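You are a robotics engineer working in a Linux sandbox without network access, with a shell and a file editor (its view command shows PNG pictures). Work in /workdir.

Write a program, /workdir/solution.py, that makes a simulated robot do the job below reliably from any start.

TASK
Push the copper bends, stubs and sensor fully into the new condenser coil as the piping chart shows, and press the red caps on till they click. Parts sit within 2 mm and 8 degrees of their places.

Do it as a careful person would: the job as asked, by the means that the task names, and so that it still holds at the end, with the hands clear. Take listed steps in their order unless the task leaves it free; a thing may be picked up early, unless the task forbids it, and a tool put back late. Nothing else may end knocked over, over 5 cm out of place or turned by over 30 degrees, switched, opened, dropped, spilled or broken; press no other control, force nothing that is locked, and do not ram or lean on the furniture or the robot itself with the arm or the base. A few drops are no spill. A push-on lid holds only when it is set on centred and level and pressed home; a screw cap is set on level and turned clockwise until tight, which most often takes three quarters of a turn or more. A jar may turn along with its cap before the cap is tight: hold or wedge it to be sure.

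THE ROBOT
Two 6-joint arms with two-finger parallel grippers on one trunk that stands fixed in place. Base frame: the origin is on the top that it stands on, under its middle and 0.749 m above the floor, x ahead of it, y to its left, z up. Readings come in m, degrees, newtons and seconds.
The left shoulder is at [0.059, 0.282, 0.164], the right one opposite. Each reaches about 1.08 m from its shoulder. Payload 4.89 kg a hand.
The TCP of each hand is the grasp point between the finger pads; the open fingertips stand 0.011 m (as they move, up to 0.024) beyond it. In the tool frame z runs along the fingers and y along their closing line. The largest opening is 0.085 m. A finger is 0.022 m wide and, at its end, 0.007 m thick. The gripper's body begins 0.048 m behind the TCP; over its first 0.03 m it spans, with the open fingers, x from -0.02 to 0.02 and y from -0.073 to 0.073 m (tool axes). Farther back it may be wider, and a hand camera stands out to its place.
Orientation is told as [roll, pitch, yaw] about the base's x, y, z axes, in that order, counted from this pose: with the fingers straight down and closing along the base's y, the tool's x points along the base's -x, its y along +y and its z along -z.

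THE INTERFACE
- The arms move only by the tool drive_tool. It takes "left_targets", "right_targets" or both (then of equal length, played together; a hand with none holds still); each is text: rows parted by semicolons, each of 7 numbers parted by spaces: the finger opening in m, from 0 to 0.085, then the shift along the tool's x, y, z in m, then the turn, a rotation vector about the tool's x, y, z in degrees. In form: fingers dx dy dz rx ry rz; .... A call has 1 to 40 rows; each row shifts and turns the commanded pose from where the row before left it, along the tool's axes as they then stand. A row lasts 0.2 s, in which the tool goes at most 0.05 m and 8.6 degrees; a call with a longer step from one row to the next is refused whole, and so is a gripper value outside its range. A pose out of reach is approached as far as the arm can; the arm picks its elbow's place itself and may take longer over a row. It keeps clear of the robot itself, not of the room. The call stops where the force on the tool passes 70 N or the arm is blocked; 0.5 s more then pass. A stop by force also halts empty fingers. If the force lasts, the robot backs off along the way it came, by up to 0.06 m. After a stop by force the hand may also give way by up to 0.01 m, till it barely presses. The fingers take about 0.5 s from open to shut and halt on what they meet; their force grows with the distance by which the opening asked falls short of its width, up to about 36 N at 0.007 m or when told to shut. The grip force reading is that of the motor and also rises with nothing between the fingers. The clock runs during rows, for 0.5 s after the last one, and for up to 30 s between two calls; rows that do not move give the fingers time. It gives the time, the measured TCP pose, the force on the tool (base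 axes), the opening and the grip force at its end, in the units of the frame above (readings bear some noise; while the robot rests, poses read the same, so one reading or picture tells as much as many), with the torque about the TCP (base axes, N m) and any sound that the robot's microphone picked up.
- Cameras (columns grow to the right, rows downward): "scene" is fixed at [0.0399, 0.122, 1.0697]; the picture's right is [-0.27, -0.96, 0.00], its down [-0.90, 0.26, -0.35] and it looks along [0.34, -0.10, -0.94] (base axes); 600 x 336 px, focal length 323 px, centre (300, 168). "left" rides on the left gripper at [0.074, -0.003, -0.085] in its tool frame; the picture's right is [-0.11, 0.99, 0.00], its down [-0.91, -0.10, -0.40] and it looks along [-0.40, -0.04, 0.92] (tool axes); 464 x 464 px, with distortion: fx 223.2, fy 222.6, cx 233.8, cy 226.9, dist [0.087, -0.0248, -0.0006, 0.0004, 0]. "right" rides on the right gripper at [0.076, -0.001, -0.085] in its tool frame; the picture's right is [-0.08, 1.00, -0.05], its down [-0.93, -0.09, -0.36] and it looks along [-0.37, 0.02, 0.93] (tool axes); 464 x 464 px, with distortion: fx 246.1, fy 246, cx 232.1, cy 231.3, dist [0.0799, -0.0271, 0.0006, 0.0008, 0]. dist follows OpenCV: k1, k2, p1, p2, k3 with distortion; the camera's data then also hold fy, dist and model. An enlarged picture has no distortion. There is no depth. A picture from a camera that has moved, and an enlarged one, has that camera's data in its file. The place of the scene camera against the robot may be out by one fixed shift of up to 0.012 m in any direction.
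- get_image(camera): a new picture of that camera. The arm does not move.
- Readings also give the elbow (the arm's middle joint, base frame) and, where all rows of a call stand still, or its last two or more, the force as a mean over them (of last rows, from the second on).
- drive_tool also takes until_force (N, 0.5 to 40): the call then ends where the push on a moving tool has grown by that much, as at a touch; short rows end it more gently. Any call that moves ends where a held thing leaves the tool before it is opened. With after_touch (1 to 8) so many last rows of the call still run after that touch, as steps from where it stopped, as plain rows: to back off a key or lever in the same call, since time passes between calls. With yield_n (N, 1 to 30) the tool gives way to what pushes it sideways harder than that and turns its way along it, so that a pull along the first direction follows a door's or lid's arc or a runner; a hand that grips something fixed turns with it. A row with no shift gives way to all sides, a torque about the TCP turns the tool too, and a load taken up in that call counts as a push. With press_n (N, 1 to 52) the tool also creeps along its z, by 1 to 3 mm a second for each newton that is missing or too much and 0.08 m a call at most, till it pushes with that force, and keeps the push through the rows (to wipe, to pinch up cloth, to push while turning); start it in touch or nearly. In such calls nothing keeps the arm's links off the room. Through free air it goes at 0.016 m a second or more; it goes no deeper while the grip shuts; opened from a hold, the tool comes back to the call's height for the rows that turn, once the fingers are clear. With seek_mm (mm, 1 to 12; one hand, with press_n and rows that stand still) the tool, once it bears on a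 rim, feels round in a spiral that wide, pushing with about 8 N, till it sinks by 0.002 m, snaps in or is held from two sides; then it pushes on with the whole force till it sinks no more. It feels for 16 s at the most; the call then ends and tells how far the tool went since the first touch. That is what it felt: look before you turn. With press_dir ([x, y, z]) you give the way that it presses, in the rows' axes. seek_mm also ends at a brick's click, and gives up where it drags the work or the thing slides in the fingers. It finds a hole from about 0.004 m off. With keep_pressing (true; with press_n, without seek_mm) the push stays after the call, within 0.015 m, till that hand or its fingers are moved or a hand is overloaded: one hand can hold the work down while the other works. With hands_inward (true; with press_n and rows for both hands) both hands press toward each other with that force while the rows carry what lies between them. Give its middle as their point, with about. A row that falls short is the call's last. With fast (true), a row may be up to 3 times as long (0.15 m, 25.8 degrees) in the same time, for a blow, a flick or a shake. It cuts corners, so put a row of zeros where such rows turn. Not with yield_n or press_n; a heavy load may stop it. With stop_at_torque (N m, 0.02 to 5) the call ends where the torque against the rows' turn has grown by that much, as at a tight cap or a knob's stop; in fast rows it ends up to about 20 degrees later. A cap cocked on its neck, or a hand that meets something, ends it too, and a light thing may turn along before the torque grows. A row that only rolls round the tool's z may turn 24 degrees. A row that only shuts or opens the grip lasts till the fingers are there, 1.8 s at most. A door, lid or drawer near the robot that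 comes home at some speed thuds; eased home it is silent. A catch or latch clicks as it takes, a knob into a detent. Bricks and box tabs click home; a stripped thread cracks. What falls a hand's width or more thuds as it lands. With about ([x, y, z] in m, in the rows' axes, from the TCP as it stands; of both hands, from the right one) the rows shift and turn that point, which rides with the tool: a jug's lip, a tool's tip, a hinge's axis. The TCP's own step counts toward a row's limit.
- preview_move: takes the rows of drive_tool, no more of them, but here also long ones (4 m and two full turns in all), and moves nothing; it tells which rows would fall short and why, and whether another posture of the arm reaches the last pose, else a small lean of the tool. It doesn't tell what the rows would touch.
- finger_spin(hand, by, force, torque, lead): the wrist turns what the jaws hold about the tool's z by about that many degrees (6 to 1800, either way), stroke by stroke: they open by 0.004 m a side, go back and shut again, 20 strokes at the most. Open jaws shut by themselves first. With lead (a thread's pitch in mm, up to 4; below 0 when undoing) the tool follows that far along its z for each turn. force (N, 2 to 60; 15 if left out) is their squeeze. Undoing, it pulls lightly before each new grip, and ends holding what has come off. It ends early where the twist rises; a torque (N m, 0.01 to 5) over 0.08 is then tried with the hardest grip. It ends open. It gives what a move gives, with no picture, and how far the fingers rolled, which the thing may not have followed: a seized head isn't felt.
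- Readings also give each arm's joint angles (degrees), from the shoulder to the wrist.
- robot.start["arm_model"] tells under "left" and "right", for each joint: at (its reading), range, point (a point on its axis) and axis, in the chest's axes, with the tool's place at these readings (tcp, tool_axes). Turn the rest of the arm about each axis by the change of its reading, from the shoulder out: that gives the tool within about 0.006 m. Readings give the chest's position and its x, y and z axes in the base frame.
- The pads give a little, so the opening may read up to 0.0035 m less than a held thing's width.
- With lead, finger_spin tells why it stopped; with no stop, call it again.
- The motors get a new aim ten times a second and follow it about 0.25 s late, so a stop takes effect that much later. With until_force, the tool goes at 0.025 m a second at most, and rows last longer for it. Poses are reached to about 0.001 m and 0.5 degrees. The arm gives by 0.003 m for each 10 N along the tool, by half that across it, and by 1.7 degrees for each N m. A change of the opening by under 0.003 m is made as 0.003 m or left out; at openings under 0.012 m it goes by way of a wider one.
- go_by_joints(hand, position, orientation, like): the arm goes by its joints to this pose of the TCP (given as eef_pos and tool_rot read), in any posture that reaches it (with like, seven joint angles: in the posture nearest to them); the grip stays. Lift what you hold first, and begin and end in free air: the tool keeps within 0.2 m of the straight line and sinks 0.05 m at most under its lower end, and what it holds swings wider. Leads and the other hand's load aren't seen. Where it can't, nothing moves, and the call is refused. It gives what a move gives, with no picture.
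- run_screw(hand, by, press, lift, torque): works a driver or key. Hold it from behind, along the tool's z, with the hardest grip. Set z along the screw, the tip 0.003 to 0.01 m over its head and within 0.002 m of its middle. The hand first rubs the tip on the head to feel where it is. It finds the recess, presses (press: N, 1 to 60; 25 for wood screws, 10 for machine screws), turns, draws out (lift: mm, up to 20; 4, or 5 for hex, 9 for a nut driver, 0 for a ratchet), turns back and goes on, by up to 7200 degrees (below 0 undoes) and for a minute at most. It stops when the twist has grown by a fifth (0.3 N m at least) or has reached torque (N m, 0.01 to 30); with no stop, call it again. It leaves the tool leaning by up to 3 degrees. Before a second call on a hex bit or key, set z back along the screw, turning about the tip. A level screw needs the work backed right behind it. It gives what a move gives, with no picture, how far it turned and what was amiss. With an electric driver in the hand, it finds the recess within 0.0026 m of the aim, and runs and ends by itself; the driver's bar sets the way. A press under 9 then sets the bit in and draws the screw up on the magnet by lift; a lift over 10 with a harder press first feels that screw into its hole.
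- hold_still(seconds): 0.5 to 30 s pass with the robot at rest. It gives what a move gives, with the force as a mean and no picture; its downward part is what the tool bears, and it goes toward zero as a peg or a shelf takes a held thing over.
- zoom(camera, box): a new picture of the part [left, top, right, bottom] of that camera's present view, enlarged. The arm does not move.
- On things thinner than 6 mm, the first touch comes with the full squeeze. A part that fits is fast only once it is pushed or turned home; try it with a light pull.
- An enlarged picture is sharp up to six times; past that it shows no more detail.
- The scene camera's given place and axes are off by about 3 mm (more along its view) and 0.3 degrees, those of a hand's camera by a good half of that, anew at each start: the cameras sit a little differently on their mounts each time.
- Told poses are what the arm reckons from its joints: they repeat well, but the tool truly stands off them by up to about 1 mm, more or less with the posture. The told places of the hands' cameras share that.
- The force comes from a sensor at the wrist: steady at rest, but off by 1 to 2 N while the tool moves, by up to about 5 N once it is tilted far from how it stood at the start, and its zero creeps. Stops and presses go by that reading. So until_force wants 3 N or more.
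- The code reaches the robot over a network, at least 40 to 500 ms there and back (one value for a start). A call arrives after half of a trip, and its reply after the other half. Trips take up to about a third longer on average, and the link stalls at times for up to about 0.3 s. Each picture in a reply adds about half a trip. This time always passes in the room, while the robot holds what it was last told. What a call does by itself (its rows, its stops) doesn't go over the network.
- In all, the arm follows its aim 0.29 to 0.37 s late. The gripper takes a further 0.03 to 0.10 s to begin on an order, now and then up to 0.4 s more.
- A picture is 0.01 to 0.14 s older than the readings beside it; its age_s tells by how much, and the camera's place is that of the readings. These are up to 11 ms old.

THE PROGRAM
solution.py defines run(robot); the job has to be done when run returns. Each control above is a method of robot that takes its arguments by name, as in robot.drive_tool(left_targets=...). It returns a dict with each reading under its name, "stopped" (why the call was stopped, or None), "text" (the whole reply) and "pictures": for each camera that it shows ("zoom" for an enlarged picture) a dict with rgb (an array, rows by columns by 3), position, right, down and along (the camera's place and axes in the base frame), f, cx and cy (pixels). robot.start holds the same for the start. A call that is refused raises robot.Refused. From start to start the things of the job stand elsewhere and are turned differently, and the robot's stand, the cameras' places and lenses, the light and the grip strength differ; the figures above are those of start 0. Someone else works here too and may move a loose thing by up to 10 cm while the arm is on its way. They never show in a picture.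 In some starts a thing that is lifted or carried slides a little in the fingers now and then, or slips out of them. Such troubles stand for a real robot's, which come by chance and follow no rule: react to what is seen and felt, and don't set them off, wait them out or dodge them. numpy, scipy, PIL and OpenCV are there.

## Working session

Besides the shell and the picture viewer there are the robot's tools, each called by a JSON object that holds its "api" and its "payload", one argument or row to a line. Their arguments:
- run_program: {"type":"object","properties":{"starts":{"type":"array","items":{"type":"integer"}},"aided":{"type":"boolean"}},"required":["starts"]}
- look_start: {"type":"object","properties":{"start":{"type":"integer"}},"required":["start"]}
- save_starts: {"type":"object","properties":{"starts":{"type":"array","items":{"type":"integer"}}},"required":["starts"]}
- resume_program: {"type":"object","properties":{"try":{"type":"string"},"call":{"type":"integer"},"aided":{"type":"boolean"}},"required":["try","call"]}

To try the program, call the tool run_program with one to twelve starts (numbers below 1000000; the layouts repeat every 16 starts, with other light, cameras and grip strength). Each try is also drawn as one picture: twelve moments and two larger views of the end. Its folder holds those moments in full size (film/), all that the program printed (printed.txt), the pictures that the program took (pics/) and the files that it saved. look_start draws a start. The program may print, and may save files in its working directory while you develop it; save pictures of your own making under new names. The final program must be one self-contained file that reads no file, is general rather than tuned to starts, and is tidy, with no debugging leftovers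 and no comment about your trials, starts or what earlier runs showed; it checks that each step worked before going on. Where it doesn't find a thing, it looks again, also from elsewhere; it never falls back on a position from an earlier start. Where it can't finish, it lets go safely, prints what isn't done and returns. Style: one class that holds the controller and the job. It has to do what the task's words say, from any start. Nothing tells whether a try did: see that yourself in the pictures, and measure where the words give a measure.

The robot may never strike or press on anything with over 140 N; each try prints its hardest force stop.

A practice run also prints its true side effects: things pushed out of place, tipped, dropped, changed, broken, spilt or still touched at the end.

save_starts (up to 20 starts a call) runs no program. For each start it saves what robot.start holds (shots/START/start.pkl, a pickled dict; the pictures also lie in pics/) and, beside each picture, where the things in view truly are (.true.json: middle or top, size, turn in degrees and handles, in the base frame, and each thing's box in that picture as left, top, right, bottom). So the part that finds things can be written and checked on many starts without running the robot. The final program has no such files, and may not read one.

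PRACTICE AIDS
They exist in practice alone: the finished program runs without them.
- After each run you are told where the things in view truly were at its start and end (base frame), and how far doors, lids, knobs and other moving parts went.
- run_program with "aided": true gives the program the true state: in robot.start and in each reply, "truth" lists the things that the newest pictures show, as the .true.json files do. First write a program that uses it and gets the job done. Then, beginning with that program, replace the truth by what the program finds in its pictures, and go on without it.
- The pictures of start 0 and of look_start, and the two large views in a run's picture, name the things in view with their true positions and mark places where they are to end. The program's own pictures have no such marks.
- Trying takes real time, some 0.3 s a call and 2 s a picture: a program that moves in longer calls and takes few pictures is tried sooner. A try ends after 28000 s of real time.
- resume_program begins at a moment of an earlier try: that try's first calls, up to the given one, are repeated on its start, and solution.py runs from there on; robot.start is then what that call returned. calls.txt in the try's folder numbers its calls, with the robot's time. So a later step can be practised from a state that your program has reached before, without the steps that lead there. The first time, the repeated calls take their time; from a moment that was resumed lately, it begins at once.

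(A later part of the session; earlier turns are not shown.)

```bash
cd /workdir && sed -n 860,1240p dev/main.py
```

```text
                views.append(self.look(hand, apply(frame, (0, y * side, 0)), radius))
        if len(views) < 3:
            raise RuntimeError(f"the {hand} hand cannot get over the coil")
        self.place_coil(hand, self.fit_coil(views, coil)[0])
        self.wood[hand] = self.bench_warmth(views)
        self.set_gap(hand, 0)
        over_rims = [(30 * abs(hole[1]), self.work @ downward(hole * self.scale + [0, 0, fingertip(0) + 0.03]))
                     for hole in HOLES]
        above = self.easiest(hand, over_rims, 0, 0.025)
        self.travel(hand, above, [raised(above, -0.03)])
        zero = self.force(hand)
        self.go(hand, raised(above, -0.022), until_force=8)
        if self.feel_down(hand, raised(above, -0.04), 5) < 0.002:
            raise RuntimeError("the coil was not felt where it is seen")
        rim_height = self.press(hand, zero + 11) - fingertip(0)
        self.back_off(hand, 0.05)
        coil, self.trim[hand] = self.fit_coil(views, coil, rim_height)
        self.place_coil(hand, coil)
        return coil

    def locate_chart(self, view):
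        """The chart's pose and a function that gives the colours at places on its diagram."""
        picture = blurred(view.rgb, 0.8)
        log = np.log(picture + 8)
        vivid = ramp(log.max(2) - log.min(2), 0.3, 0.7)
        lean = pose(turn=(0, 30, 0))

        def pixels(places, boards):
            flat = apply(lean, np.c_[0 * places[:, 0], places[:, 1], places[:, 0] + 0.196])
            x, y, yaw, size = np.atleast_2d(boards).T[..., None]
            foot = x + 1j * y + size * np.exp(1j * np.radians(yaw)) * (flat[:, :2] @ [1, 1j])
            return project(view, apply(self.work, np.dstack([foot.real, foot.imag, size * flat[:, 2]])))

        bars = grid(-0.08, (np.arange(-2, 3)[:, None] * 0.079 + [-0.03, 0, 0.03]).ravel())
        inked = np.vstack([HOLES[:, :2], WELL[:2], bars])
        blank = np.vstack([grid((-0.095, -0.064, -0.028, 0.028), np.linspace(-0.17, 0.17, 8)).reshape(-1, 2),
                           grid((-0.08, -0.013, 0.013), (-0.2, 0.2)).reshape(-1, 2),
                           grid(-0.08, np.arange(-1.5, 2) * 0.079)])

        def mismatch(boards, image):
            return sample(image, pixels(blank, boards)).mean(1) - sample(image, pixels(inked, boards)).mean(1)

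        boards = grid(np.arange(0.12, 0.27, 0.008), np.arange(-0.2, 0.2, 0.008), np.arange(-12, 13, 4.0),
                      (0.97, 1.0, 1.03)).reshape(-1, 4)
        soft, steps = blurred(vivid, 2.5), np.vstack([np.zeros(4), np.diag([0.005, 0.005, 2, 0.015])])
        rough = np.concatenate([mismatch(some, soft) for some in np.array_split(boards, 10)])
        best = min((minimize(lambda b: mismatch(b, soft)[0], board, method="Nelder-Mead",
                             options={"initial_simplex": board + steps})
                    for board in boards[np.argsort(rough)[:8]]), key=lambda result: result.fun).x
        paper = np.median(sample(picture, pixels(blank, best))[0], 0) + 1
        frame = self.work @ pose((*best[:2], 0), (0, 0, best[2])) @ lean
        return frame, lambda places: sample(picture, pixels(places, best))[0] / paper

    @staticmethod
    def decode_chart(colours_at):
        """The (kind, holes) that the diagram shows, or None if they do not add up."""
        def tints(places):
            log = np.log(colours_at(places) + 0.05)
            return log - log.mean(1, keepdims=True)

        kinds = ("short", "tall", "necked", "collared", None)
        legend = np.vstack([tints(grid(-0.08, np.arange(2, -2, -1) * 0.079)), np.zeros(3)])

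        def read(places):
            return [kinds[i] for i in norm(tints(places)[:, None] - legend, axis=2).argmin(1)]

        marks = read(HOLES)
        found = [(kind, (i,)) for i, kind in enumerate(marks) if kind in ("necked", "collared")]
        for i, j in itertools.combinations(range(24), 2):
            kind = marks[i]
            if kind == marks[j] and abs(norm(HOLES[i] - HOLES[j]) - SPAN.get(kind, 0)) < 0.001:
                line = read(np.linspace(HOLES[i], HOLES[j], 15))
                if line[7] is not None and line.count(None) <= 2:
                    found.append((kind, (i, j)))
        return found if sorted(i for _, holes in found for i in holes) == list(range(24)) else None

    def read_chart(self):
        for (x, y, pitch), hand in itertools.product(((0, 0, -38), (0.04, 0.1, -35), (0.03, -0.1, -35)), SIDE):
            if self.visit(hand, self.work @ pose((x, y, 0.34)), 0, pitch):
                frame, colours_at = self.locate_chart(self.look(hand))
                plan = self.decode_chart(colours_at)
                if plan:
                    break
        else:
            raise RuntimeError("the piping chart could not be read")
        self.chart = frame
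        for kind, holes in plan:
            ends = HOLES[list(holes)]
            label = "-".join(("front ", "back ")[i // 12] + str(i % 12 + 1) for i in holes)
            self.add_slot(kind, label, ends.mean(0), np.angle((ends[-1] - ends[0]) @ [1, 1j, 0], True))
            if kind == "collared":
                self.add_slot("cap", label, ends[0] + [0, 0, HEIGHT[kind] - DEPTH[kind]])
        self.add_slot("sensor", "the well", WELL)

    def add_slot(self, kind, label, mouth, yaw=0.0):
        seat = pose((mouth - [0, 0, DEPTH[kind]]) * self.scale, (0, 0, yaw))
        self.slots.append(SimpleNamespace(kind=kind, label=label, pose=seat, filled=False, home=False))

    def seat(self, hand, slot):
        """The pose of the part that sits home in this slot, as this arm reckons it."""
        return self.coil[hand] @ slot.pose

    def open_slots(self, kind):
        """The empty slots of this kind under which all that belongs there is home."""
        def under(low, high):
            return (norm((low.pose - high.pose)[:2, 3]) < 0.005
                    and (low.kind, high.kind) in (("short", "tall"), ("collared", "cap")))

        return [slot for slot in self.slots if slot.kind == kind and not slot.filled
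                and all(low.home for low in self.slots if under(low, slot))]

    # ------------------------------------------------------------------ seeing the parts

    def laid(self, kind, rotation):
        """The pose of a part so turned that touches the ground, its middle above the origin."""
        frame = rotation @ pose(-self.shape(kind).middle)
        return raised(frame, -apply(frame, self.shape(kind).rings)[..., 2].min())

    def stances(self, kind, step=15):
        """The poses in which a part can stand or lie on the bench."""
        turns = [(0, yaw) for yaw in range(0, 180 if kind in SPAN else 1, step)]
        turns += [(90, yaw) for yaw in range(0, 360, step)]
        return [self.laid(kind, pose(turn=(0, 0, yaw)) @ pose(turn=(tilt, 0, 0))) for tilt, yaw in turns]

    def match(self, guesses, shifts, views):
        """For each group of shifts, the three shifted (kind, pose) that cover most of their colour."""
        centre = np.mean([apply(frame, self.shape(kind).middle) for kind, frame in guesses], 0)
        cells, scores = grid(np.arange(-54, 55), np.arange(-54, 55))[..., ::-1], 0
        for view in views:
            origin, cell = project(view, centre), 0.0015 * pixels_per_metre(view, centre)
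            votes = {colour: sample(blurred((2.4 * self.colour_map(view, colour) - 1) * view.seen, cell / 2),
                                    origin + cell * cells) for colour in ("copper", "red", "blue")}
            offsets, rows = (project(view, centre + shifts) - origin) / cell, []
            for kind, frame in guesses:
                rows.append(0)
                for colour, rings in self.shape(kind).pieces.items():
                    rings = project(view, apply(frame, rings[:, ::2]))
                    mask, corner = silhouette((rings - origin) / cell * 3, 2)
                    mask = cv2.blur(mask.astype(np.float32), (3, 3))[::3, ::3]
                    cover = cv2.filter2D(votes[colour], -1, mask, anchor=(0, 0), borderType=cv2.BORDER_CONSTANT)
                    rows[-1] += sample(cover, offsets + corner / 3 + 54)
            scores = scores + np.array(rows)
        return [(guesses[i][0], pose(group[table[i].argmax()]) @ guesses[i][1])
                for group, table in zip(shifts, scores.swapaxes(0, 1)) for i in np.argsort(-table.max(1))[:3]]

    def outline(self, kind, frame, view):
        """Points of the part on its outline in this view, and the outline's normals there."""
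        body = self.shape(kind)
        cell = pixels_per_metre(view, frame[:3, 3]) / 3000
        mask, corner = silhouette(project(view, apply(frame, body.rings)) / cell, 2)
        line = max(cv2.findContours(mask, cv2.RETR_EXTERNAL, cv2.CHAIN_APPROX_NONE)[0], key=len)[:, 0]
        normals = unit(np.roll(line, -4, 0) - np.roll(line, 4, 0))[::3, ::-1] * [-1, 1]
        tree = cKDTree(project(view, apply(frame, body.skin)) / cell - corner)
        return body.skin[tree.query(line[::3] + 3 * normals)[1]], normals

    def edges(self, kind, frame, view, reach):
        """For visible outline points: how far out the picture's edge lies, and how plain it is."""
        points, normals = self.outline(kind, frame, view)
        normals = normals * pixels_per_metre(view, frame[:3, 3])
        pixels, offsets = project(view, apply(frame, points)), np.linspace(-reach, reach, 31)
        lines = pixels[:, None] + normals[:, None] * offsets[:, None]
        step = 0.0005 * normals[:, None]
        fall = sample(view.warmth, lines - step) - sample(view.warmth, lines + step)
        if kind == "sensor":
            fall[points[:, 2] > 0.02105 * self.scale] *= -1
        fall *= np.exp(-(offsets / reach) ** 2 / 2)
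        seen = np.minimum(sample(view.seen, pixels + 0.0015 * normals), sample(view.seen, pixels)) > 0.5
        plain = ramp(fall.max(1), 0.03, 0.12) * (fall.argmax(1) % 30 > 0)
        return points[seen], normals[seen], offsets[fall.argmax(1)][seen], plain[seen]

    def refine(self, kind, frame, views, spread):
        """Pulls a pose onto the edges in the views, as far as spread (shift, turn) makes likely."""
        pivot, change = pose(apply(frame, self.shape(kind).middle)), np.zeros(6)

        def changed(amounts):
            return pivot @ pose(*(amounts * spread).reshape(2, 3)) @ inv(pivot) @ frame

        for reach in (0.004, 0.003, 0.0025, 0.002, 0.0015, 0.0012):
            rows, wanted = [np.eye(6)], [-change]
            nudged = [changed(change + 0.01 * axis) for axis in np.vstack([np.zeros(6), np.eye(6)])]
            for view in views:
                points, normals, off, plain = self.edges(kind, nudged[0], view, reach)
                out = np.array([(project(view, apply(trial, points)) * normals).sum(1) for trial in nudged])
                weight = np.sqrt(plain / (1 + (3 * off / reach) ** 2) ** 2) / 0.001
                rows.append(((out[1:] - out[0]) * 100 * weight / (normals ** 2).sum(1)).T)
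                wanted.append(off * weight)
            change = change + np.linalg.lstsq(np.vstack(rows), np.concatenate(wanted), rcond=None)[0]
        return changed(change)

    def agreement(self, kind, frame, views):
        """From 0 to 1: how well the part's colours fill its silhouette and end there."""
        inside, union, body = 0.0, 1.0, self.shape(kind)
        for view in views:
            cell = pixels_per_metre(view, frame[:3, 3]) / 2000
            mask, corner = silhouette(project(view, apply(frame, body.rings)) / cell, 14)
            pixels = (np.indices(mask.shape)[::-1].transpose(1, 2, 0) + corner) * cell
            seen = sample(view.seen, pixels)
            colour = np.max([sample(self.colour_map(view, name), pixels) for name in body.pieces], 0) * seen
            inside += (colour * mask).sum()
            union += (np.maximum(seen, 0.1) * mask + colour * (1 - mask)).sum()
        return inside / union

    def sharpness(self, kind, frame, views):
        """The share of the part's visible outline that lies on an edge in the views."""
        found = [self.edges(kind, frame, view, 0.002)[2:] for view in views]
        off, plain = (np.concatenate(values) for values in zip(*found))
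        return (plain * ramp(abs(off), 0.0012, 0.0005)).sum() / (len(off) + 10)

    def fits(self, guesses, shifts, views, spread):
        """The likeliest of these guesses, each refined and rated by how well it explains close views."""
        found = []
        for kind, frame in self.match(guesses, shifts, views):
            frame = self.refine(kind, frame, views, np.array(spread))
            quality = math.sqrt(self.agreement(kind, frame, views) * self.sharpness(kind, frame, views))
            found.append(SimpleNamespace(kind=kind, pose=frame, quality=quality))
        return found

    def resting_guesses(self, point, reach, leaning=False):
        """The ways in which any part may rest near the point, and its shifts at several heights."""
        foot, near = pose((*point[:2], self.work[2, 3])), np.arange(-reach, reach, 0.0015)
        guesses = [(kind, foot @ stance) for kind in HEIGHT for stance in self.stances(kind)]
        if leaning:
            turns = Rotation.from_quat(self.random.normal(size=(500, 4))).as_rotvec(degrees=True)
            guesses = [(kind, foot @ self.laid(kind, pose(turn=turn)))
                       for kind in HEIGHT for turn in (turns if kind in SPAN else turns[:150])]
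        return guesses, grid(near, near, (0, 0.004, 0.008, 0.016)).reshape(-1, 4, 3).swapaxes(0, 1)

    def fit_resting(self, point, views):
        """The part that close views show at the point; rather one that rests on something."""
        supports = np.vstack([self.low_fixtures(), self.bench()])

        def merit(fit):
            afloat = abs(distances(apply(fit.pose, self.shape(fit.kind).skin), supports).min())
            return fit.quality - 0.12 * ramp(afloat, 0.0012, 0.004) - 3 * norm((self.middle(fit) - point)[:2])

        found = []
        for leaning in (False, True):
            if max(map(merit, found), default=0) < 0.7:
                found += self.fits(*self.resting_guesses(point, 0.03, leaning), views,
                                   (0.005, 0.005, 0.002, 5 + 10 * leaning, 5 + 10 * leaning, 15))
        return max(found, key=merit)

    def find_parts(self, views):
        """The loose parts on which overlapping views of the bench agree, taken off them one by one."""
        space = apply(self.work, grid(np.arange(-0.33, 0.385, 0.003), np.arange(-0.62, 0.6, 0.003),
                                      (0.008, 0.018, 0.03, 0.042, 0.054)))
        pixels = [project(view, space) for view in views]
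        count = np.maximum(sum(sample(view.seen, where) for view, where in zip(views, pixels)), 1.4)
        parts = []
        for _ in range(3):
            votes = sum(sample(np.maximum(view.warm, view.blue) * view.seen, where) for view, where in zip(views, pixels))
            solid = cv2.dilate(((votes / count).max(2) > 0.6).astype(np.uint8), np.ones((3, 3)))
            _, _, stats, middles = cv2.connectedComponentsWithStats(solid)
            for column, row in middles[(stats[:, 4] > 12) & (stats[:, 2:4].max(1) < 60)]:
                part = self.sight(space[round(row), round(column), 1], views)
                if part and all(norm(self.middle(part) - self.middle(other)) > 0.014 for other in parts):
                    parts.append(part)
                    for view in views:
                        self.rub_out(part, view)
        return parts

    def sight(self, point, views):
        """The part that the nearest of these distant views show at the point, or None."""
        views = [view for view in views if sample(view.seen, project(view, point[None]))[0] > 0.5]
        views = sorted(views, key=lambda view: norm(view.camera[:3, 3] - point))[:4]
        if not views:
            return None
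        guesses, shifts = self.resting_guesses(point, 0.036)
        kind, frame = self.match(guesses, shifts.reshape(1, -1, 3), views)[0]
        quality = self.agreement(kind, frame, views)
        return SimpleNamespace(kind=kind, pose=frame, quality=quality, examined=False) if quality > 0.3 else None

    def rub_out(self, part, view):
        rings = np.round(project(view, apply(part.pose, self.shape(part.kind).rings))).astype(np.int32)
        for image, i in itertools.product((view.warm, view.blue), range(len(rings) - 1)):
            hull = cv2.convexHull(rings[i:i + 2].reshape(-1, 2))
            cv2.polylines(cv2.fillConvexPoly(image, hull, 0), [hull], True, 0, 3)

    def middle(self, part):
        return apply(part.pose, self.shape(part.kind).middle)

    def survey(self):
        """Looks over the whole bench, each time from somewhat different places."""
        shift = (0.0, -0.05, 0.04)[self.surveys % 3]
        self.surveys += 1
        views = []
        for hand in (self.worker, OTHER[self.worker]):
            for x, y in ((0.0, 0.09), (0.2, 0.09), (0.2, 0.28), (0.0, 0.28), (0.0, 0.46), (0.2, 0.46)):
                spot = self.work @ pose((x + shift, (y + shift / 2) * SIDE[hand], 0))
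                if self.visit(hand, raised(spot, 0.33)):
                    views.append(self.look_down(hand, spot[:3, 3]))
        if len(views) < 2:
            raise RuntimeError("the bench could not be looked over")
        self.parts, self.surveyed = self.find_parts(views), True

    def examine(self, hand, part):
        """Settles a part's kind and pose by close views from two or three sides."""
        views = []
        for _ in range(3):
            point = self.middle(part)
            self.travel(hand, self.vantage(hand, point, views))
            views.append(self.look_down(hand, point, 0.06))
            if len(views) > 1:
                fit = self.fit_resting(COLOUR.get(part.kind, "copper"), point, views)
                if fit.quality > 0.7:
                    break
        if fit.quality < 0.5:
            raise self.missing(f"no {NAME[part.kind]} is there on a closer look")
        part.kind, part.pose, part.quality, part.examined = fit.kind, fit.pose, fit.quality, True

    def missing(self, message):
        """The error for a part that is not where it was thought to be; it calls for a new survey."""
        self.surveyed = False
        return RuntimeError(message)

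    def look_at_held(self, hand):
        """The other hand's picture of this one's fingers, placed in the tool frame by their outline."""
        point = np.array([0, 0, 0.03])
        view = self.look(OTHER[hand], apply(self.tool(hand), point))
        view.camera = inv(self.tool(hand)) @ self.coil[hand] @ inv(self.coil[OTHER[hand]]) @ view.camera
        self.mark_colours(view, point, min(self.wood[OTHER[hand]], 0.15))
        coloured = np.maximum(view.warm, view.blue)
        dark = ramp(np.percentile(view.light, 70) - view.light, 0.3, 0.5)
        view.seen = 1 - dark * (1 - coloured)
        eye, cells = view.camera[:3, 3], grid(np.arange(-25, 105), np.arange(-170, 171)) * 0.0003
        plane = cells @ np.array([[0, 0, 1], unit(np.cross(eye, [0, 0, 1]))])
        fingers = crossed(eye, plane[:, 20:-20] - eye, finger_solids(self.state[hand + "_opening"]))
        votes = sample((2 * dark - 1) * (1 - coloured), project(view, plane))
        score = cv2.matchTemplate(votes, 2 * fingers.astype(np.float32) - 1, cv2.TM_CCORR)
        view.camera = pose(plane[0, 20] - plane[0, blurred(score, 1.5).argmax()]) @ view.camera
        return view

    def measure_held(self, hand):
        """Shows the part to the other hand, which measures how it sits in the fingers."""
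        watcher, side, held = OTHER[hand], SIDE[hand], self.held
        middle = self.work @ pose((0.12, 0, 0.24))
        posts = [middle @ downward((0, -side * y, -0.005), 90 * side, -64) for y in (0.3, 0.34, 0.26, 0.4)]
        if min(norm(post - self.aim[watcher]) for post in posts) > 0.05:
            self.set_gap(watcher, WIDE)
            self.travel(watcher, self.easiest(watcher, zip(range(4), posts), WIDE, 0.015))
        views = []
        for yaws in ((35, -35, 145, -145), None):
            yaws = yaws or (-yaw, 180 - yaw)
            show = self.easiest(hand, [(0, middle @ downward((0, side * 0.04, 0), yaw)) for yaw in yaws], 0, 0.02)
            yaw = turn_of(inv(self.work) @ show @ DOWN)[2]
            self.travel(hand, show)
            views.append(self.look_at_held(hand))
        pinch, near = pose((0, 0, 0.018)), np.arange(-0.012, 0.0125, 0.001)
        guesses = [(held.kind, pinch @ pose(turn=(0, swing, 0)) @ inv(pinch) @ held.pose)
                   for swing in range(-48, 49, 8)]
        fit = self.best_fit(guesses, grid(near, 0, near).reshape(-1, 3), views,
                            np.array([0.004, 0.0005, 0.004, 2, 10, 2]))
        if fit.quality < 0.5:
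            raise RuntimeError(f"the {NAME[held.kind]} is not seen well in the fingers")
        held.pose = fit.pose

    # ------------------------------------------------------------------ choosing grips

    def grips(self, kind, frame):
        """The ways to take a resting part by either hand, cheapest first."""
        found = []
        for cost, hold, width in holds(kind, self.scale):
            tool = frame @ hold
            if abs(tool[2, 1]) > 0.35 or tool[2, 2] > -0.45:
                continue
            cost += 3 * (1 + tool[2, 2]) + 3 * abs(tool[2, 1])
            for hand in SIDE:
                joints = joints_for(hand, tool)
                if joints is not None:
                    price = (cost + abs(joints[5] - joints[0]) / 300 + max(75 - joints[2], 0) / 12
                             - 3 * SIDE[hand] * (tool[1, 3] + self.work[1, 3] / 2) + 0.3 * (hand != self.worker))
                    grip = SimpleNamespace(hand=hand, tool=tool, hold=inv(hold), drift=(0, 0),
                                           width=width, gap=round(width + JAW_SPARE, 3))
                    grip.cost = price + 3 * sum(alike(grip, other) for other in self.tried)
                    found.append(grip)
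        return sorted(found, key=lambda grip: grip.cost)

    @staticmethod
    def way_out(choice):
        """Poses on the way up from a grip: between the jaws at first, then drifting as it says."""
        start = 0.012 * (np.array([0, 0, 1]) - choice.tool[2, 1] * choice.tool[:3, 1])
```

```bash
cd /workdir && sed -n 1240,1700p dev/main.py
```

```text
        start = 0.012 * (np.array([0, 0, 1]) - choice.tool[2, 1] * choice.tool[:3, 1])
        return [choice.tool] + [pose(start + height * np.r_[choice.drift, 1]) @ choice.tool
                                for height in (0, 0.012, 0.028, 0.048)]

    def room(self, choice, solids):
        """The least clearance on the way to and from a grip."""
        least = 1.0
        for tool in self.way_out(choice):
            least = min(least, self.clearance(choice.hand, tool, choice.gap, solids))
            if least < LEAST_ROOM:
                break
        return least

    def eased(self, grip, kind, solids):
        """The grip turned and shifted a little, to where it has most room."""
        pad = pose((0, 0, fingertip(grip.width) - 0.005))
        limits = [12 * (kind not in SPAN), 10, 0.003, 0.8, 0.8]

        def varied(amounts):
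            spin, pitch, aside, *drift = np.tanh(amounts) * limits
            hold = pad @ pose((aside, 0, 0), (0, pitch, 0)) @ inv(pad) @ grip.hold @ pose(turn=(0, 0, spin))
            changes = {"tool": grip.tool @ grip.hold @ inv(hold), "hold": hold, "drift": drift}
            return SimpleNamespace(**{**vars(grip), **changes})

        def crowding(amounts):
            rooms = [self.clearance(grip.hand, tool, grip.gap, solids) for tool in self.way_out(varied(amounts))]
            return np.logaddexp.reduce(np.array(rooms) / -0.001) + 0.02 * amounts @ amounts

        simplex = np.vstack([np.zeros(5), 0.4 * np.eye(5)])
        return varied(minimize(crowding, simplex[0], method="Nelder-Mead",
                               options={"initial_simplex": simplex, "maxfev": 120}).x)

    def tight_grips(self, kind, grips, solids):
        """The roomiest of these grips that are unlike each other, each eased."""
        chosen = []
        for grip in sorted(grips, key=lambda grip: -self.clearance(grip.hand, grip.tool, grip.gap, solids)):
            if len(chosen) < 14 and not any(alike(grip, other) for other in chosen):
                chosen.append(grip)
        return sorted((self.eased(grip, kind, solids) for grip in chosen), key=lambda grip: grip.cost)

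    def cheapest(self, choices, solids, usable=None):
        """Of choices sorted by cost, the best once lack of room is counted in; None if none fits."""
        best, least = None, np.inf
        for choice in choices:
            if choice.cost >= least:
                break
            room = self.room(choice, solids)
            cost = choice.cost + 3 * max(1 - room / 0.008, 0) ** 2
            if room >= LEAST_ROOM and cost < least and (usable is None or usable(choice)):
                best, least = choice, cost
        return best

    def placings(self, hand, hold, width, targets):
        """The tool poses that put a part so held at these (cost, pose, slot), cheapest first."""
        found, offset = [], inv(hold)
        for cost, frame, slot in targets:
            tool = frame @ offset
            joints = joints_for(hand, tool) if tool[2, 2] < -0.4 and abs(tool[2, 1]) < 0.2 else None
            if joints is not None:
                price = cost + abs(joints[5] - joints[0]) / 200 + abs(joints[4] - 90) / 60
                found.append(SimpleNamespace(hand=hand, tool=tool, pose=frame, slot=slot, cost=price,
                                             drift=(0, 0), gap=round(width + 0.007, 3)))
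        return sorted(found, key=lambda placing: placing.cost)

    def way_in(self, kind, hand, hold, width, solids):
        """How a part so held goes into an open slot, or None."""
        targets = [(-6 * SIDE[hand] * slot.pose[1, 3], self.seat(hand, slot) @ spin, slot)
                   for slot in self.open_slots(kind) for spin in self.shape(kind).spins]
        return self.cheapest(self.placings(hand, hold, width, targets), solids)

    def free_spots(self, solids):
        """A few roomy places on the bench, each with the room round it."""
        spots = apply(self.work, grid(np.arange(-0.14, 0.25, 0.02), np.arange(-0.4, 0.41, 0.02), 0).reshape(-1, 3))
        worth, found = np.minimum(distances(spots, solids), 0.09), []
        worth[norm(abs(spots[:, :2]) - abs(SHOULDER[:2]), axis=1) < 0.27] = 0
        while worth.max() > 0.04 and len(found) < 6:
            found.append((spots[worth.argmax()], worth.max()))
            worth[norm(spots - found[-1][0], axis=1) < 0.12] = 0
        return found

    def way_down(self, kind, hand, hold, width, solids, moves):
        """How to set a part so held on free bench, so many moves from its slot (0: anyhow), or None."""
        body = self.shape(kind)
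        if moves == 0:
            height = max(apply(hold, body.skin)[:, 2].max(), fingertip(0) + 0.002)
            stances = [pose((0, 0, height), turn) @ DOWN @ hold for turn in ALL_ROUND[::2]]
        elif moves == 1:
            stances = [pose(turn=turn) for turn in ALL_ROUND[::2]]
        else:
            stances = [stance @ spin for stance in self.stances(kind, 45) for spin in body.spins]
        targets = [(norm(spot - self.aim[hand][:3, 3]) - 20 * room, pose(spot) @ stance, None)
                   for spot, room in self.free_spots(solids) for stance in stances]
        return self.cheapest(self.placings(hand, hold, width, targets), solids,
                             lambda rest: moves == 0 or self.way_up(kind, self.grips(kind, rest.pose), solids, moves))

    def way_up(self, kind, grips, solids, moves):
        """The best of the grips from which a resting part gets into a slot in so many moves, or None."""
        def leads_on(grip):
            if moves == 1:
                return self.way_in(kind, grip.hand, grip.hold, grip.width, solids)
            return self.way_down(kind, grip.hand, grip.hold, grip.width, solids, moves - 1)

        return self.cheapest(grips, solids, leads_on)

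    def plan_grip(self, part):
        solids, grips = self.obstacles(but=part), self.grips(part.kind, part.pose)
        best = self.way_up(part.kind, grips, solids, 1)
        if best is None or self.room(best, solids) < 0.003:
            grips = sorted(grips + self.tight_grips(part.kind, grips, solids), key=lambda grip: grip.cost)
            best = None
        for moves in (1, 2, 3):
            best = best or self.way_up(part.kind, grips, solids, moves)
        if best is None:
            raise RuntimeError(f"the {NAME[part.kind]} cannot be gripped where it is")
        return best

    # ------------------------------------------------------------------ handling one part

    def spans(self, hand, width):
        return -0.0035 < self.state[hand + "_opening"] - width < 0.005

    def check_grip(self):
        hand, held = self.worker, self.held
        fallen = "left the tool" in str(self.state["stopped"])
        if self.spans(hand, held.width) and not fallen:
            return
        self.aim = {either: self.tool(either) for either in SIDE}
        held.width = self.state[hand + "_opening"]
        if fallen or held.width < 0.003:
            self.held = None
        raise self.missing(f"the {NAME[held.kind]} has slipped")

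    def pick(self, part, grip):
        hand, solids = grip.hand, self.obstacles(but=part)
        self.worker = hand
        self.tried.append(grip)
        self.set_gap(hand, grip.gap)
        self.travel(hand, self.way_out(grip)[-1], [grip.tool])
        view = self.look_down(hand, self.middle(part), 0.05)
        frame = self.refine(part.kind, part.pose, [view], np.array([0.002, 0.002, 1e-5, 0.01, 0.01, 1]))
        if len(self.edges(part.kind, frame, view, 0.002)[0]) < 25:
            frame = part.pose
        elif self.sharpness(part.kind, frame, [view]) < 0.35:
            raise self.missing(f"the {NAME[part.kind]} is no longer where it was")
        way = [frame @ inv(part.pose) @ tool for tool in self.way_out(grip)]
        self.go(hand, *way[-2::-1], until_force=10)
        self.set_gap(hand, 0)
        if not self.spans(hand, grip.width):
            self.set_gap(hand, grip.gap)
            raise self.missing(f"the fingers missed the {NAME[part.kind]}")
        self.held = SimpleNamespace(kind=part.kind, pose=inv(self.tool(hand)) @ frame, width=grip.width)
        self.parts = [other for other in self.parts if other is not part]
        load, gap = self.load(hand), round(grip.width, 3)

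        def lift(shift):
            return [pose((*shift, 0)) @ tool for tool in way[1:]]

        def ease(shift):
            room = min(self.clearance(hand, tool, gap, solids, load=load) for tool in lift(shift)[1:])
            return min(room, 0.005) - norm(shift) / 10

        shift = max(grid((0, -0.006, 0.006), (0, -0.006, 0.006)).reshape(-1, 2), key=ease)
        self.go(hand, raised(way[0], 0.003), *lift(shift))

    def let_go(self, hand, gap, height):
        self.set_gap(hand, gap)
        self.held = None
        self.back_off(hand, height)

    def set_down(self, rest):
        hand, kind = rest.hand, self.held.kind
        self.travel(hand, raised(rest.tool, 0.05), [rest.tool])
        self.go(hand, raised(rest.tool, 0.005), until_force=8)
        self.feel_down(hand, raised(rest.tool, -0.005), 3)
        self.parts.append(SimpleNamespace(kind=kind, pose=rest.pose, quality=1.0, examined=False))
        self.let_go(hand, rest.gap + 0.006, 0.06)

    def insert(self, placing):
        """Leads the part in as far as its tight fit and lets go; False if it would not enter."""
        hand, tool, depth = placing.hand, placing.tool, DEPTH[placing.slot.kind]
        above = raised(tool, depth + 0.03)
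        self.travel(hand, above, [tool])

        def push(force):
            goal = raised(self.aim[hand], tool[2, 3] - self.aim[hand][2, 3] - 0.007)
            return self.feel_down(hand, goal, force) - 0.007

        if self.follow(hand, [raised(tool, depth + 0.002)], until_force=8):
            left = push(8)
            if left > 0.004:
                left = push(16)
            if abs(left - depth) < 0.003:
                way = [float(v) for v in -self.aim[hand][2, :3]]
                self.drive(hand, np.zeros((3, 6)), press_n=18, press_dir=way, seek_mm=4)
                self.aim[hand] = self.tool(hand)
                left = push(16)
            if -0.003 < left < depth - 0.0045:
                placing.slot.filled = True
                self.let_go(hand, placing.gap, 0.035)
                return True
        self.back_off(hand, above[2, 3] - self.aim[hand][2, 3], 0.01)
        return False

    def press_home(self, hand, slot):
        """Presses on the part with the shut fingertips, and checks how deep it then sits."""
        top = apply(self.seat(hand, slot), (0, 0, HEIGHT[slot.kind] * self.scale + fingertip(0)))
        yaw = turn_of(self.seat(hand, slot))[2]
        hover, solids = DEPTH[slot.kind] + 0.004, self.obstacles()
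        above = self.easiest(hand, [(0, downward(top + [0, 0, hover], yaw + turn)) for turn in range(0, 360, 15)], 0, 0.008,
                             lambda tool: self.clearance(hand, raised(tool, 0.004 - hover), 0, solids) > 0.002)
        self.set_gap(hand, 0)
        self.travel(hand, above, [raised(above, -hover)])
        zero = self.force(hand)
        self.follow(hand, [raised(above, -hover - 0.004)], 0.0025, until_force=5)
        proud = self.tool(hand)[2, 3] - top[2]
        caps_home = sum(other.home for other in self.slots if other.kind == "cap")
        for force in PRESS_FORCES:
            if not slot.home and -0.0025 < proud < DEPTH[slot.kind] - 0.002:
                proud = self.press(hand, zero + force) - top[2]
                slot.home = -0.0025 < proud < SEATED_WITHIN and (slot.kind != "cap" or self.clicks > caps_home)
        self.back_off(hand, 0.05)
        slot.filled = proud > -0.0025
        if not slot.filled:
            raise self.missing(f"no {NAME[slot.kind]} is felt at {slot.label}")
        if not slot.home:
            raise RuntimeError(f"the {NAME[slot.kind]} at {slot.label} does not go home")

    def handle(self, part, kinds):
        """Brings a part into its slot, or to a free spot where it can be gripped better."""
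        grip = self.cheapest(self.grips(part.kind, part.pose), self.obstacles(but=part))
        self.examine(grip.hand if grip else "left" if part.pose[1, 3] > 0 else "right", part)
        if part.kind not in kinds or not self.open_slots(part.kind):
            return
        grip = self.plan_grip(part)
        self.pick(part, grip)
        for _ in range(3):
            self.measure_held(grip.hand)
            placing = self.way_in(part.kind, grip.hand, self.held.pose, grip.width, self.obstacles())
            if placing is None:
                break
            if self.insert(placing):
                self.press_home(grip.hand, placing.slot)
                return
        self.put_aside()

    def put_aside(self):
        held = self.held
        for moves in (1, 2, 0):
            rest = self.way_down(held.kind, self.worker, held.pose, held.width, self.obstacles(), moves)
            if rest:
                self.set_down(rest)
                return
        raise RuntimeError(f"there is no room to set the {NAME[held.kind]} down")

    def recover(self):
        """After a step that failed: lifts the hands out of the work and frees them."""
        for hand in SIDE:
            if self.tool(hand)[2, 3] < self.work[2, 3] + 0.2:
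                self.follow(hand, [raised(self.aim[hand], 0.05)], 0.02, until_force=20)
        if self.held is not None:
            self.put_aside()

    # ------------------------------------------------------------------ the job

    def prepare(self):
        for hand in SIDE:
            x, y, z = self.aim[hand][:3, 3]
            self.go(hand, raised(self.aim[hand], max(0.38 - z, 0)), downward((min(x, 0.45), y, 0.38)))
        coil = self.find_coil()
        for hand in ("right", "left"):
            self.place_coil(hand, coil)
            coil = self.calibrate(hand, coil)
        self.worker = "left"
        self.read_chart()

    def attempt(self, step, *arguments):
        try:
            step(*arguments)
            return True
        except RuntimeError as trouble:
            print("Setback:", trouble)
            return False

    def failures(self, place):
        return sum(norm(place - mishap) < 0.02 for mishap in self.mishaps)

    def next_step(self, kinds):
        """The step that brings this stage on, its arguments, and where it is done; None if there is none."""
        for slot in self.slots:
            place = (self.work @ slot.pose)[:3, 3]
            if slot.kind in kinds and slot.filled and not slot.home and self.failures(place) < 2:
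                hands = sorted(SIDE, key=lambda hand: -SIDE[hand] * place[1])
                return self.press_home, (hands[self.failures(place)], slot), place
        wanted = [kind for kind in kinds if self.open_slots(kind)]
        choice = [part for part in self.parts if part.kind in (wanted if part.examined else kinds)
                  and self.failures(self.middle(part)) < 3]
        if not wanted or not choice:
            return None
        part = min(choice, key=lambda part: 2 * self.failures(self.middle(part)) + (part.pose[2, 2] < 0.9)
                   + 2 * (part.quality < 0.45) - SIDE[self.worker] * part.pose[1, 3])
        return self.handle, (part, kinds), self.middle(part)

    def do_stage(self, kinds):
        slots = [slot for slot in self.slots if slot.kind in kinds and not slot.home]
        self.mishaps, self.tried, searches = [], [], 0
        for _ in range(10 + 3 * len(slots)):
            if self.held is not None:
                self.attempt(self.recover)
                continue
            wanted = any(self.open_slots(kind) for kind in kinds)
            if wanted and not self.surveyed:
                self.attempt(self.survey)
            found = self.next_step(kinds)
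            if found is None:
                if not wanted or searches == 3:
                    return
                searches, self.surveyed = searches + 1, False
            elif not self.attempt(found[0], *found[1]):
                self.mishaps.append(found[2])
                self.attempt(self.recover)

    def run(self):
        if self.attempt(self.prepare):
            for kinds in STAGES:
                self.do_stage(kinds)
        self.attempt(self.recover)
        for hand in SIDE:
            self.attempt(self.park, hand)
        undone = [f"{NAME[slot.kind]} at {slot.label}" for slot in self.slots if not slot.home]
        if undone or not self.slots:
            print("Not done:", ", ".join(undone) or "no part is fitted")
        else:
            print("All parts are pressed home.")


def run(robot):
    CoilFitter(robot).run()
```

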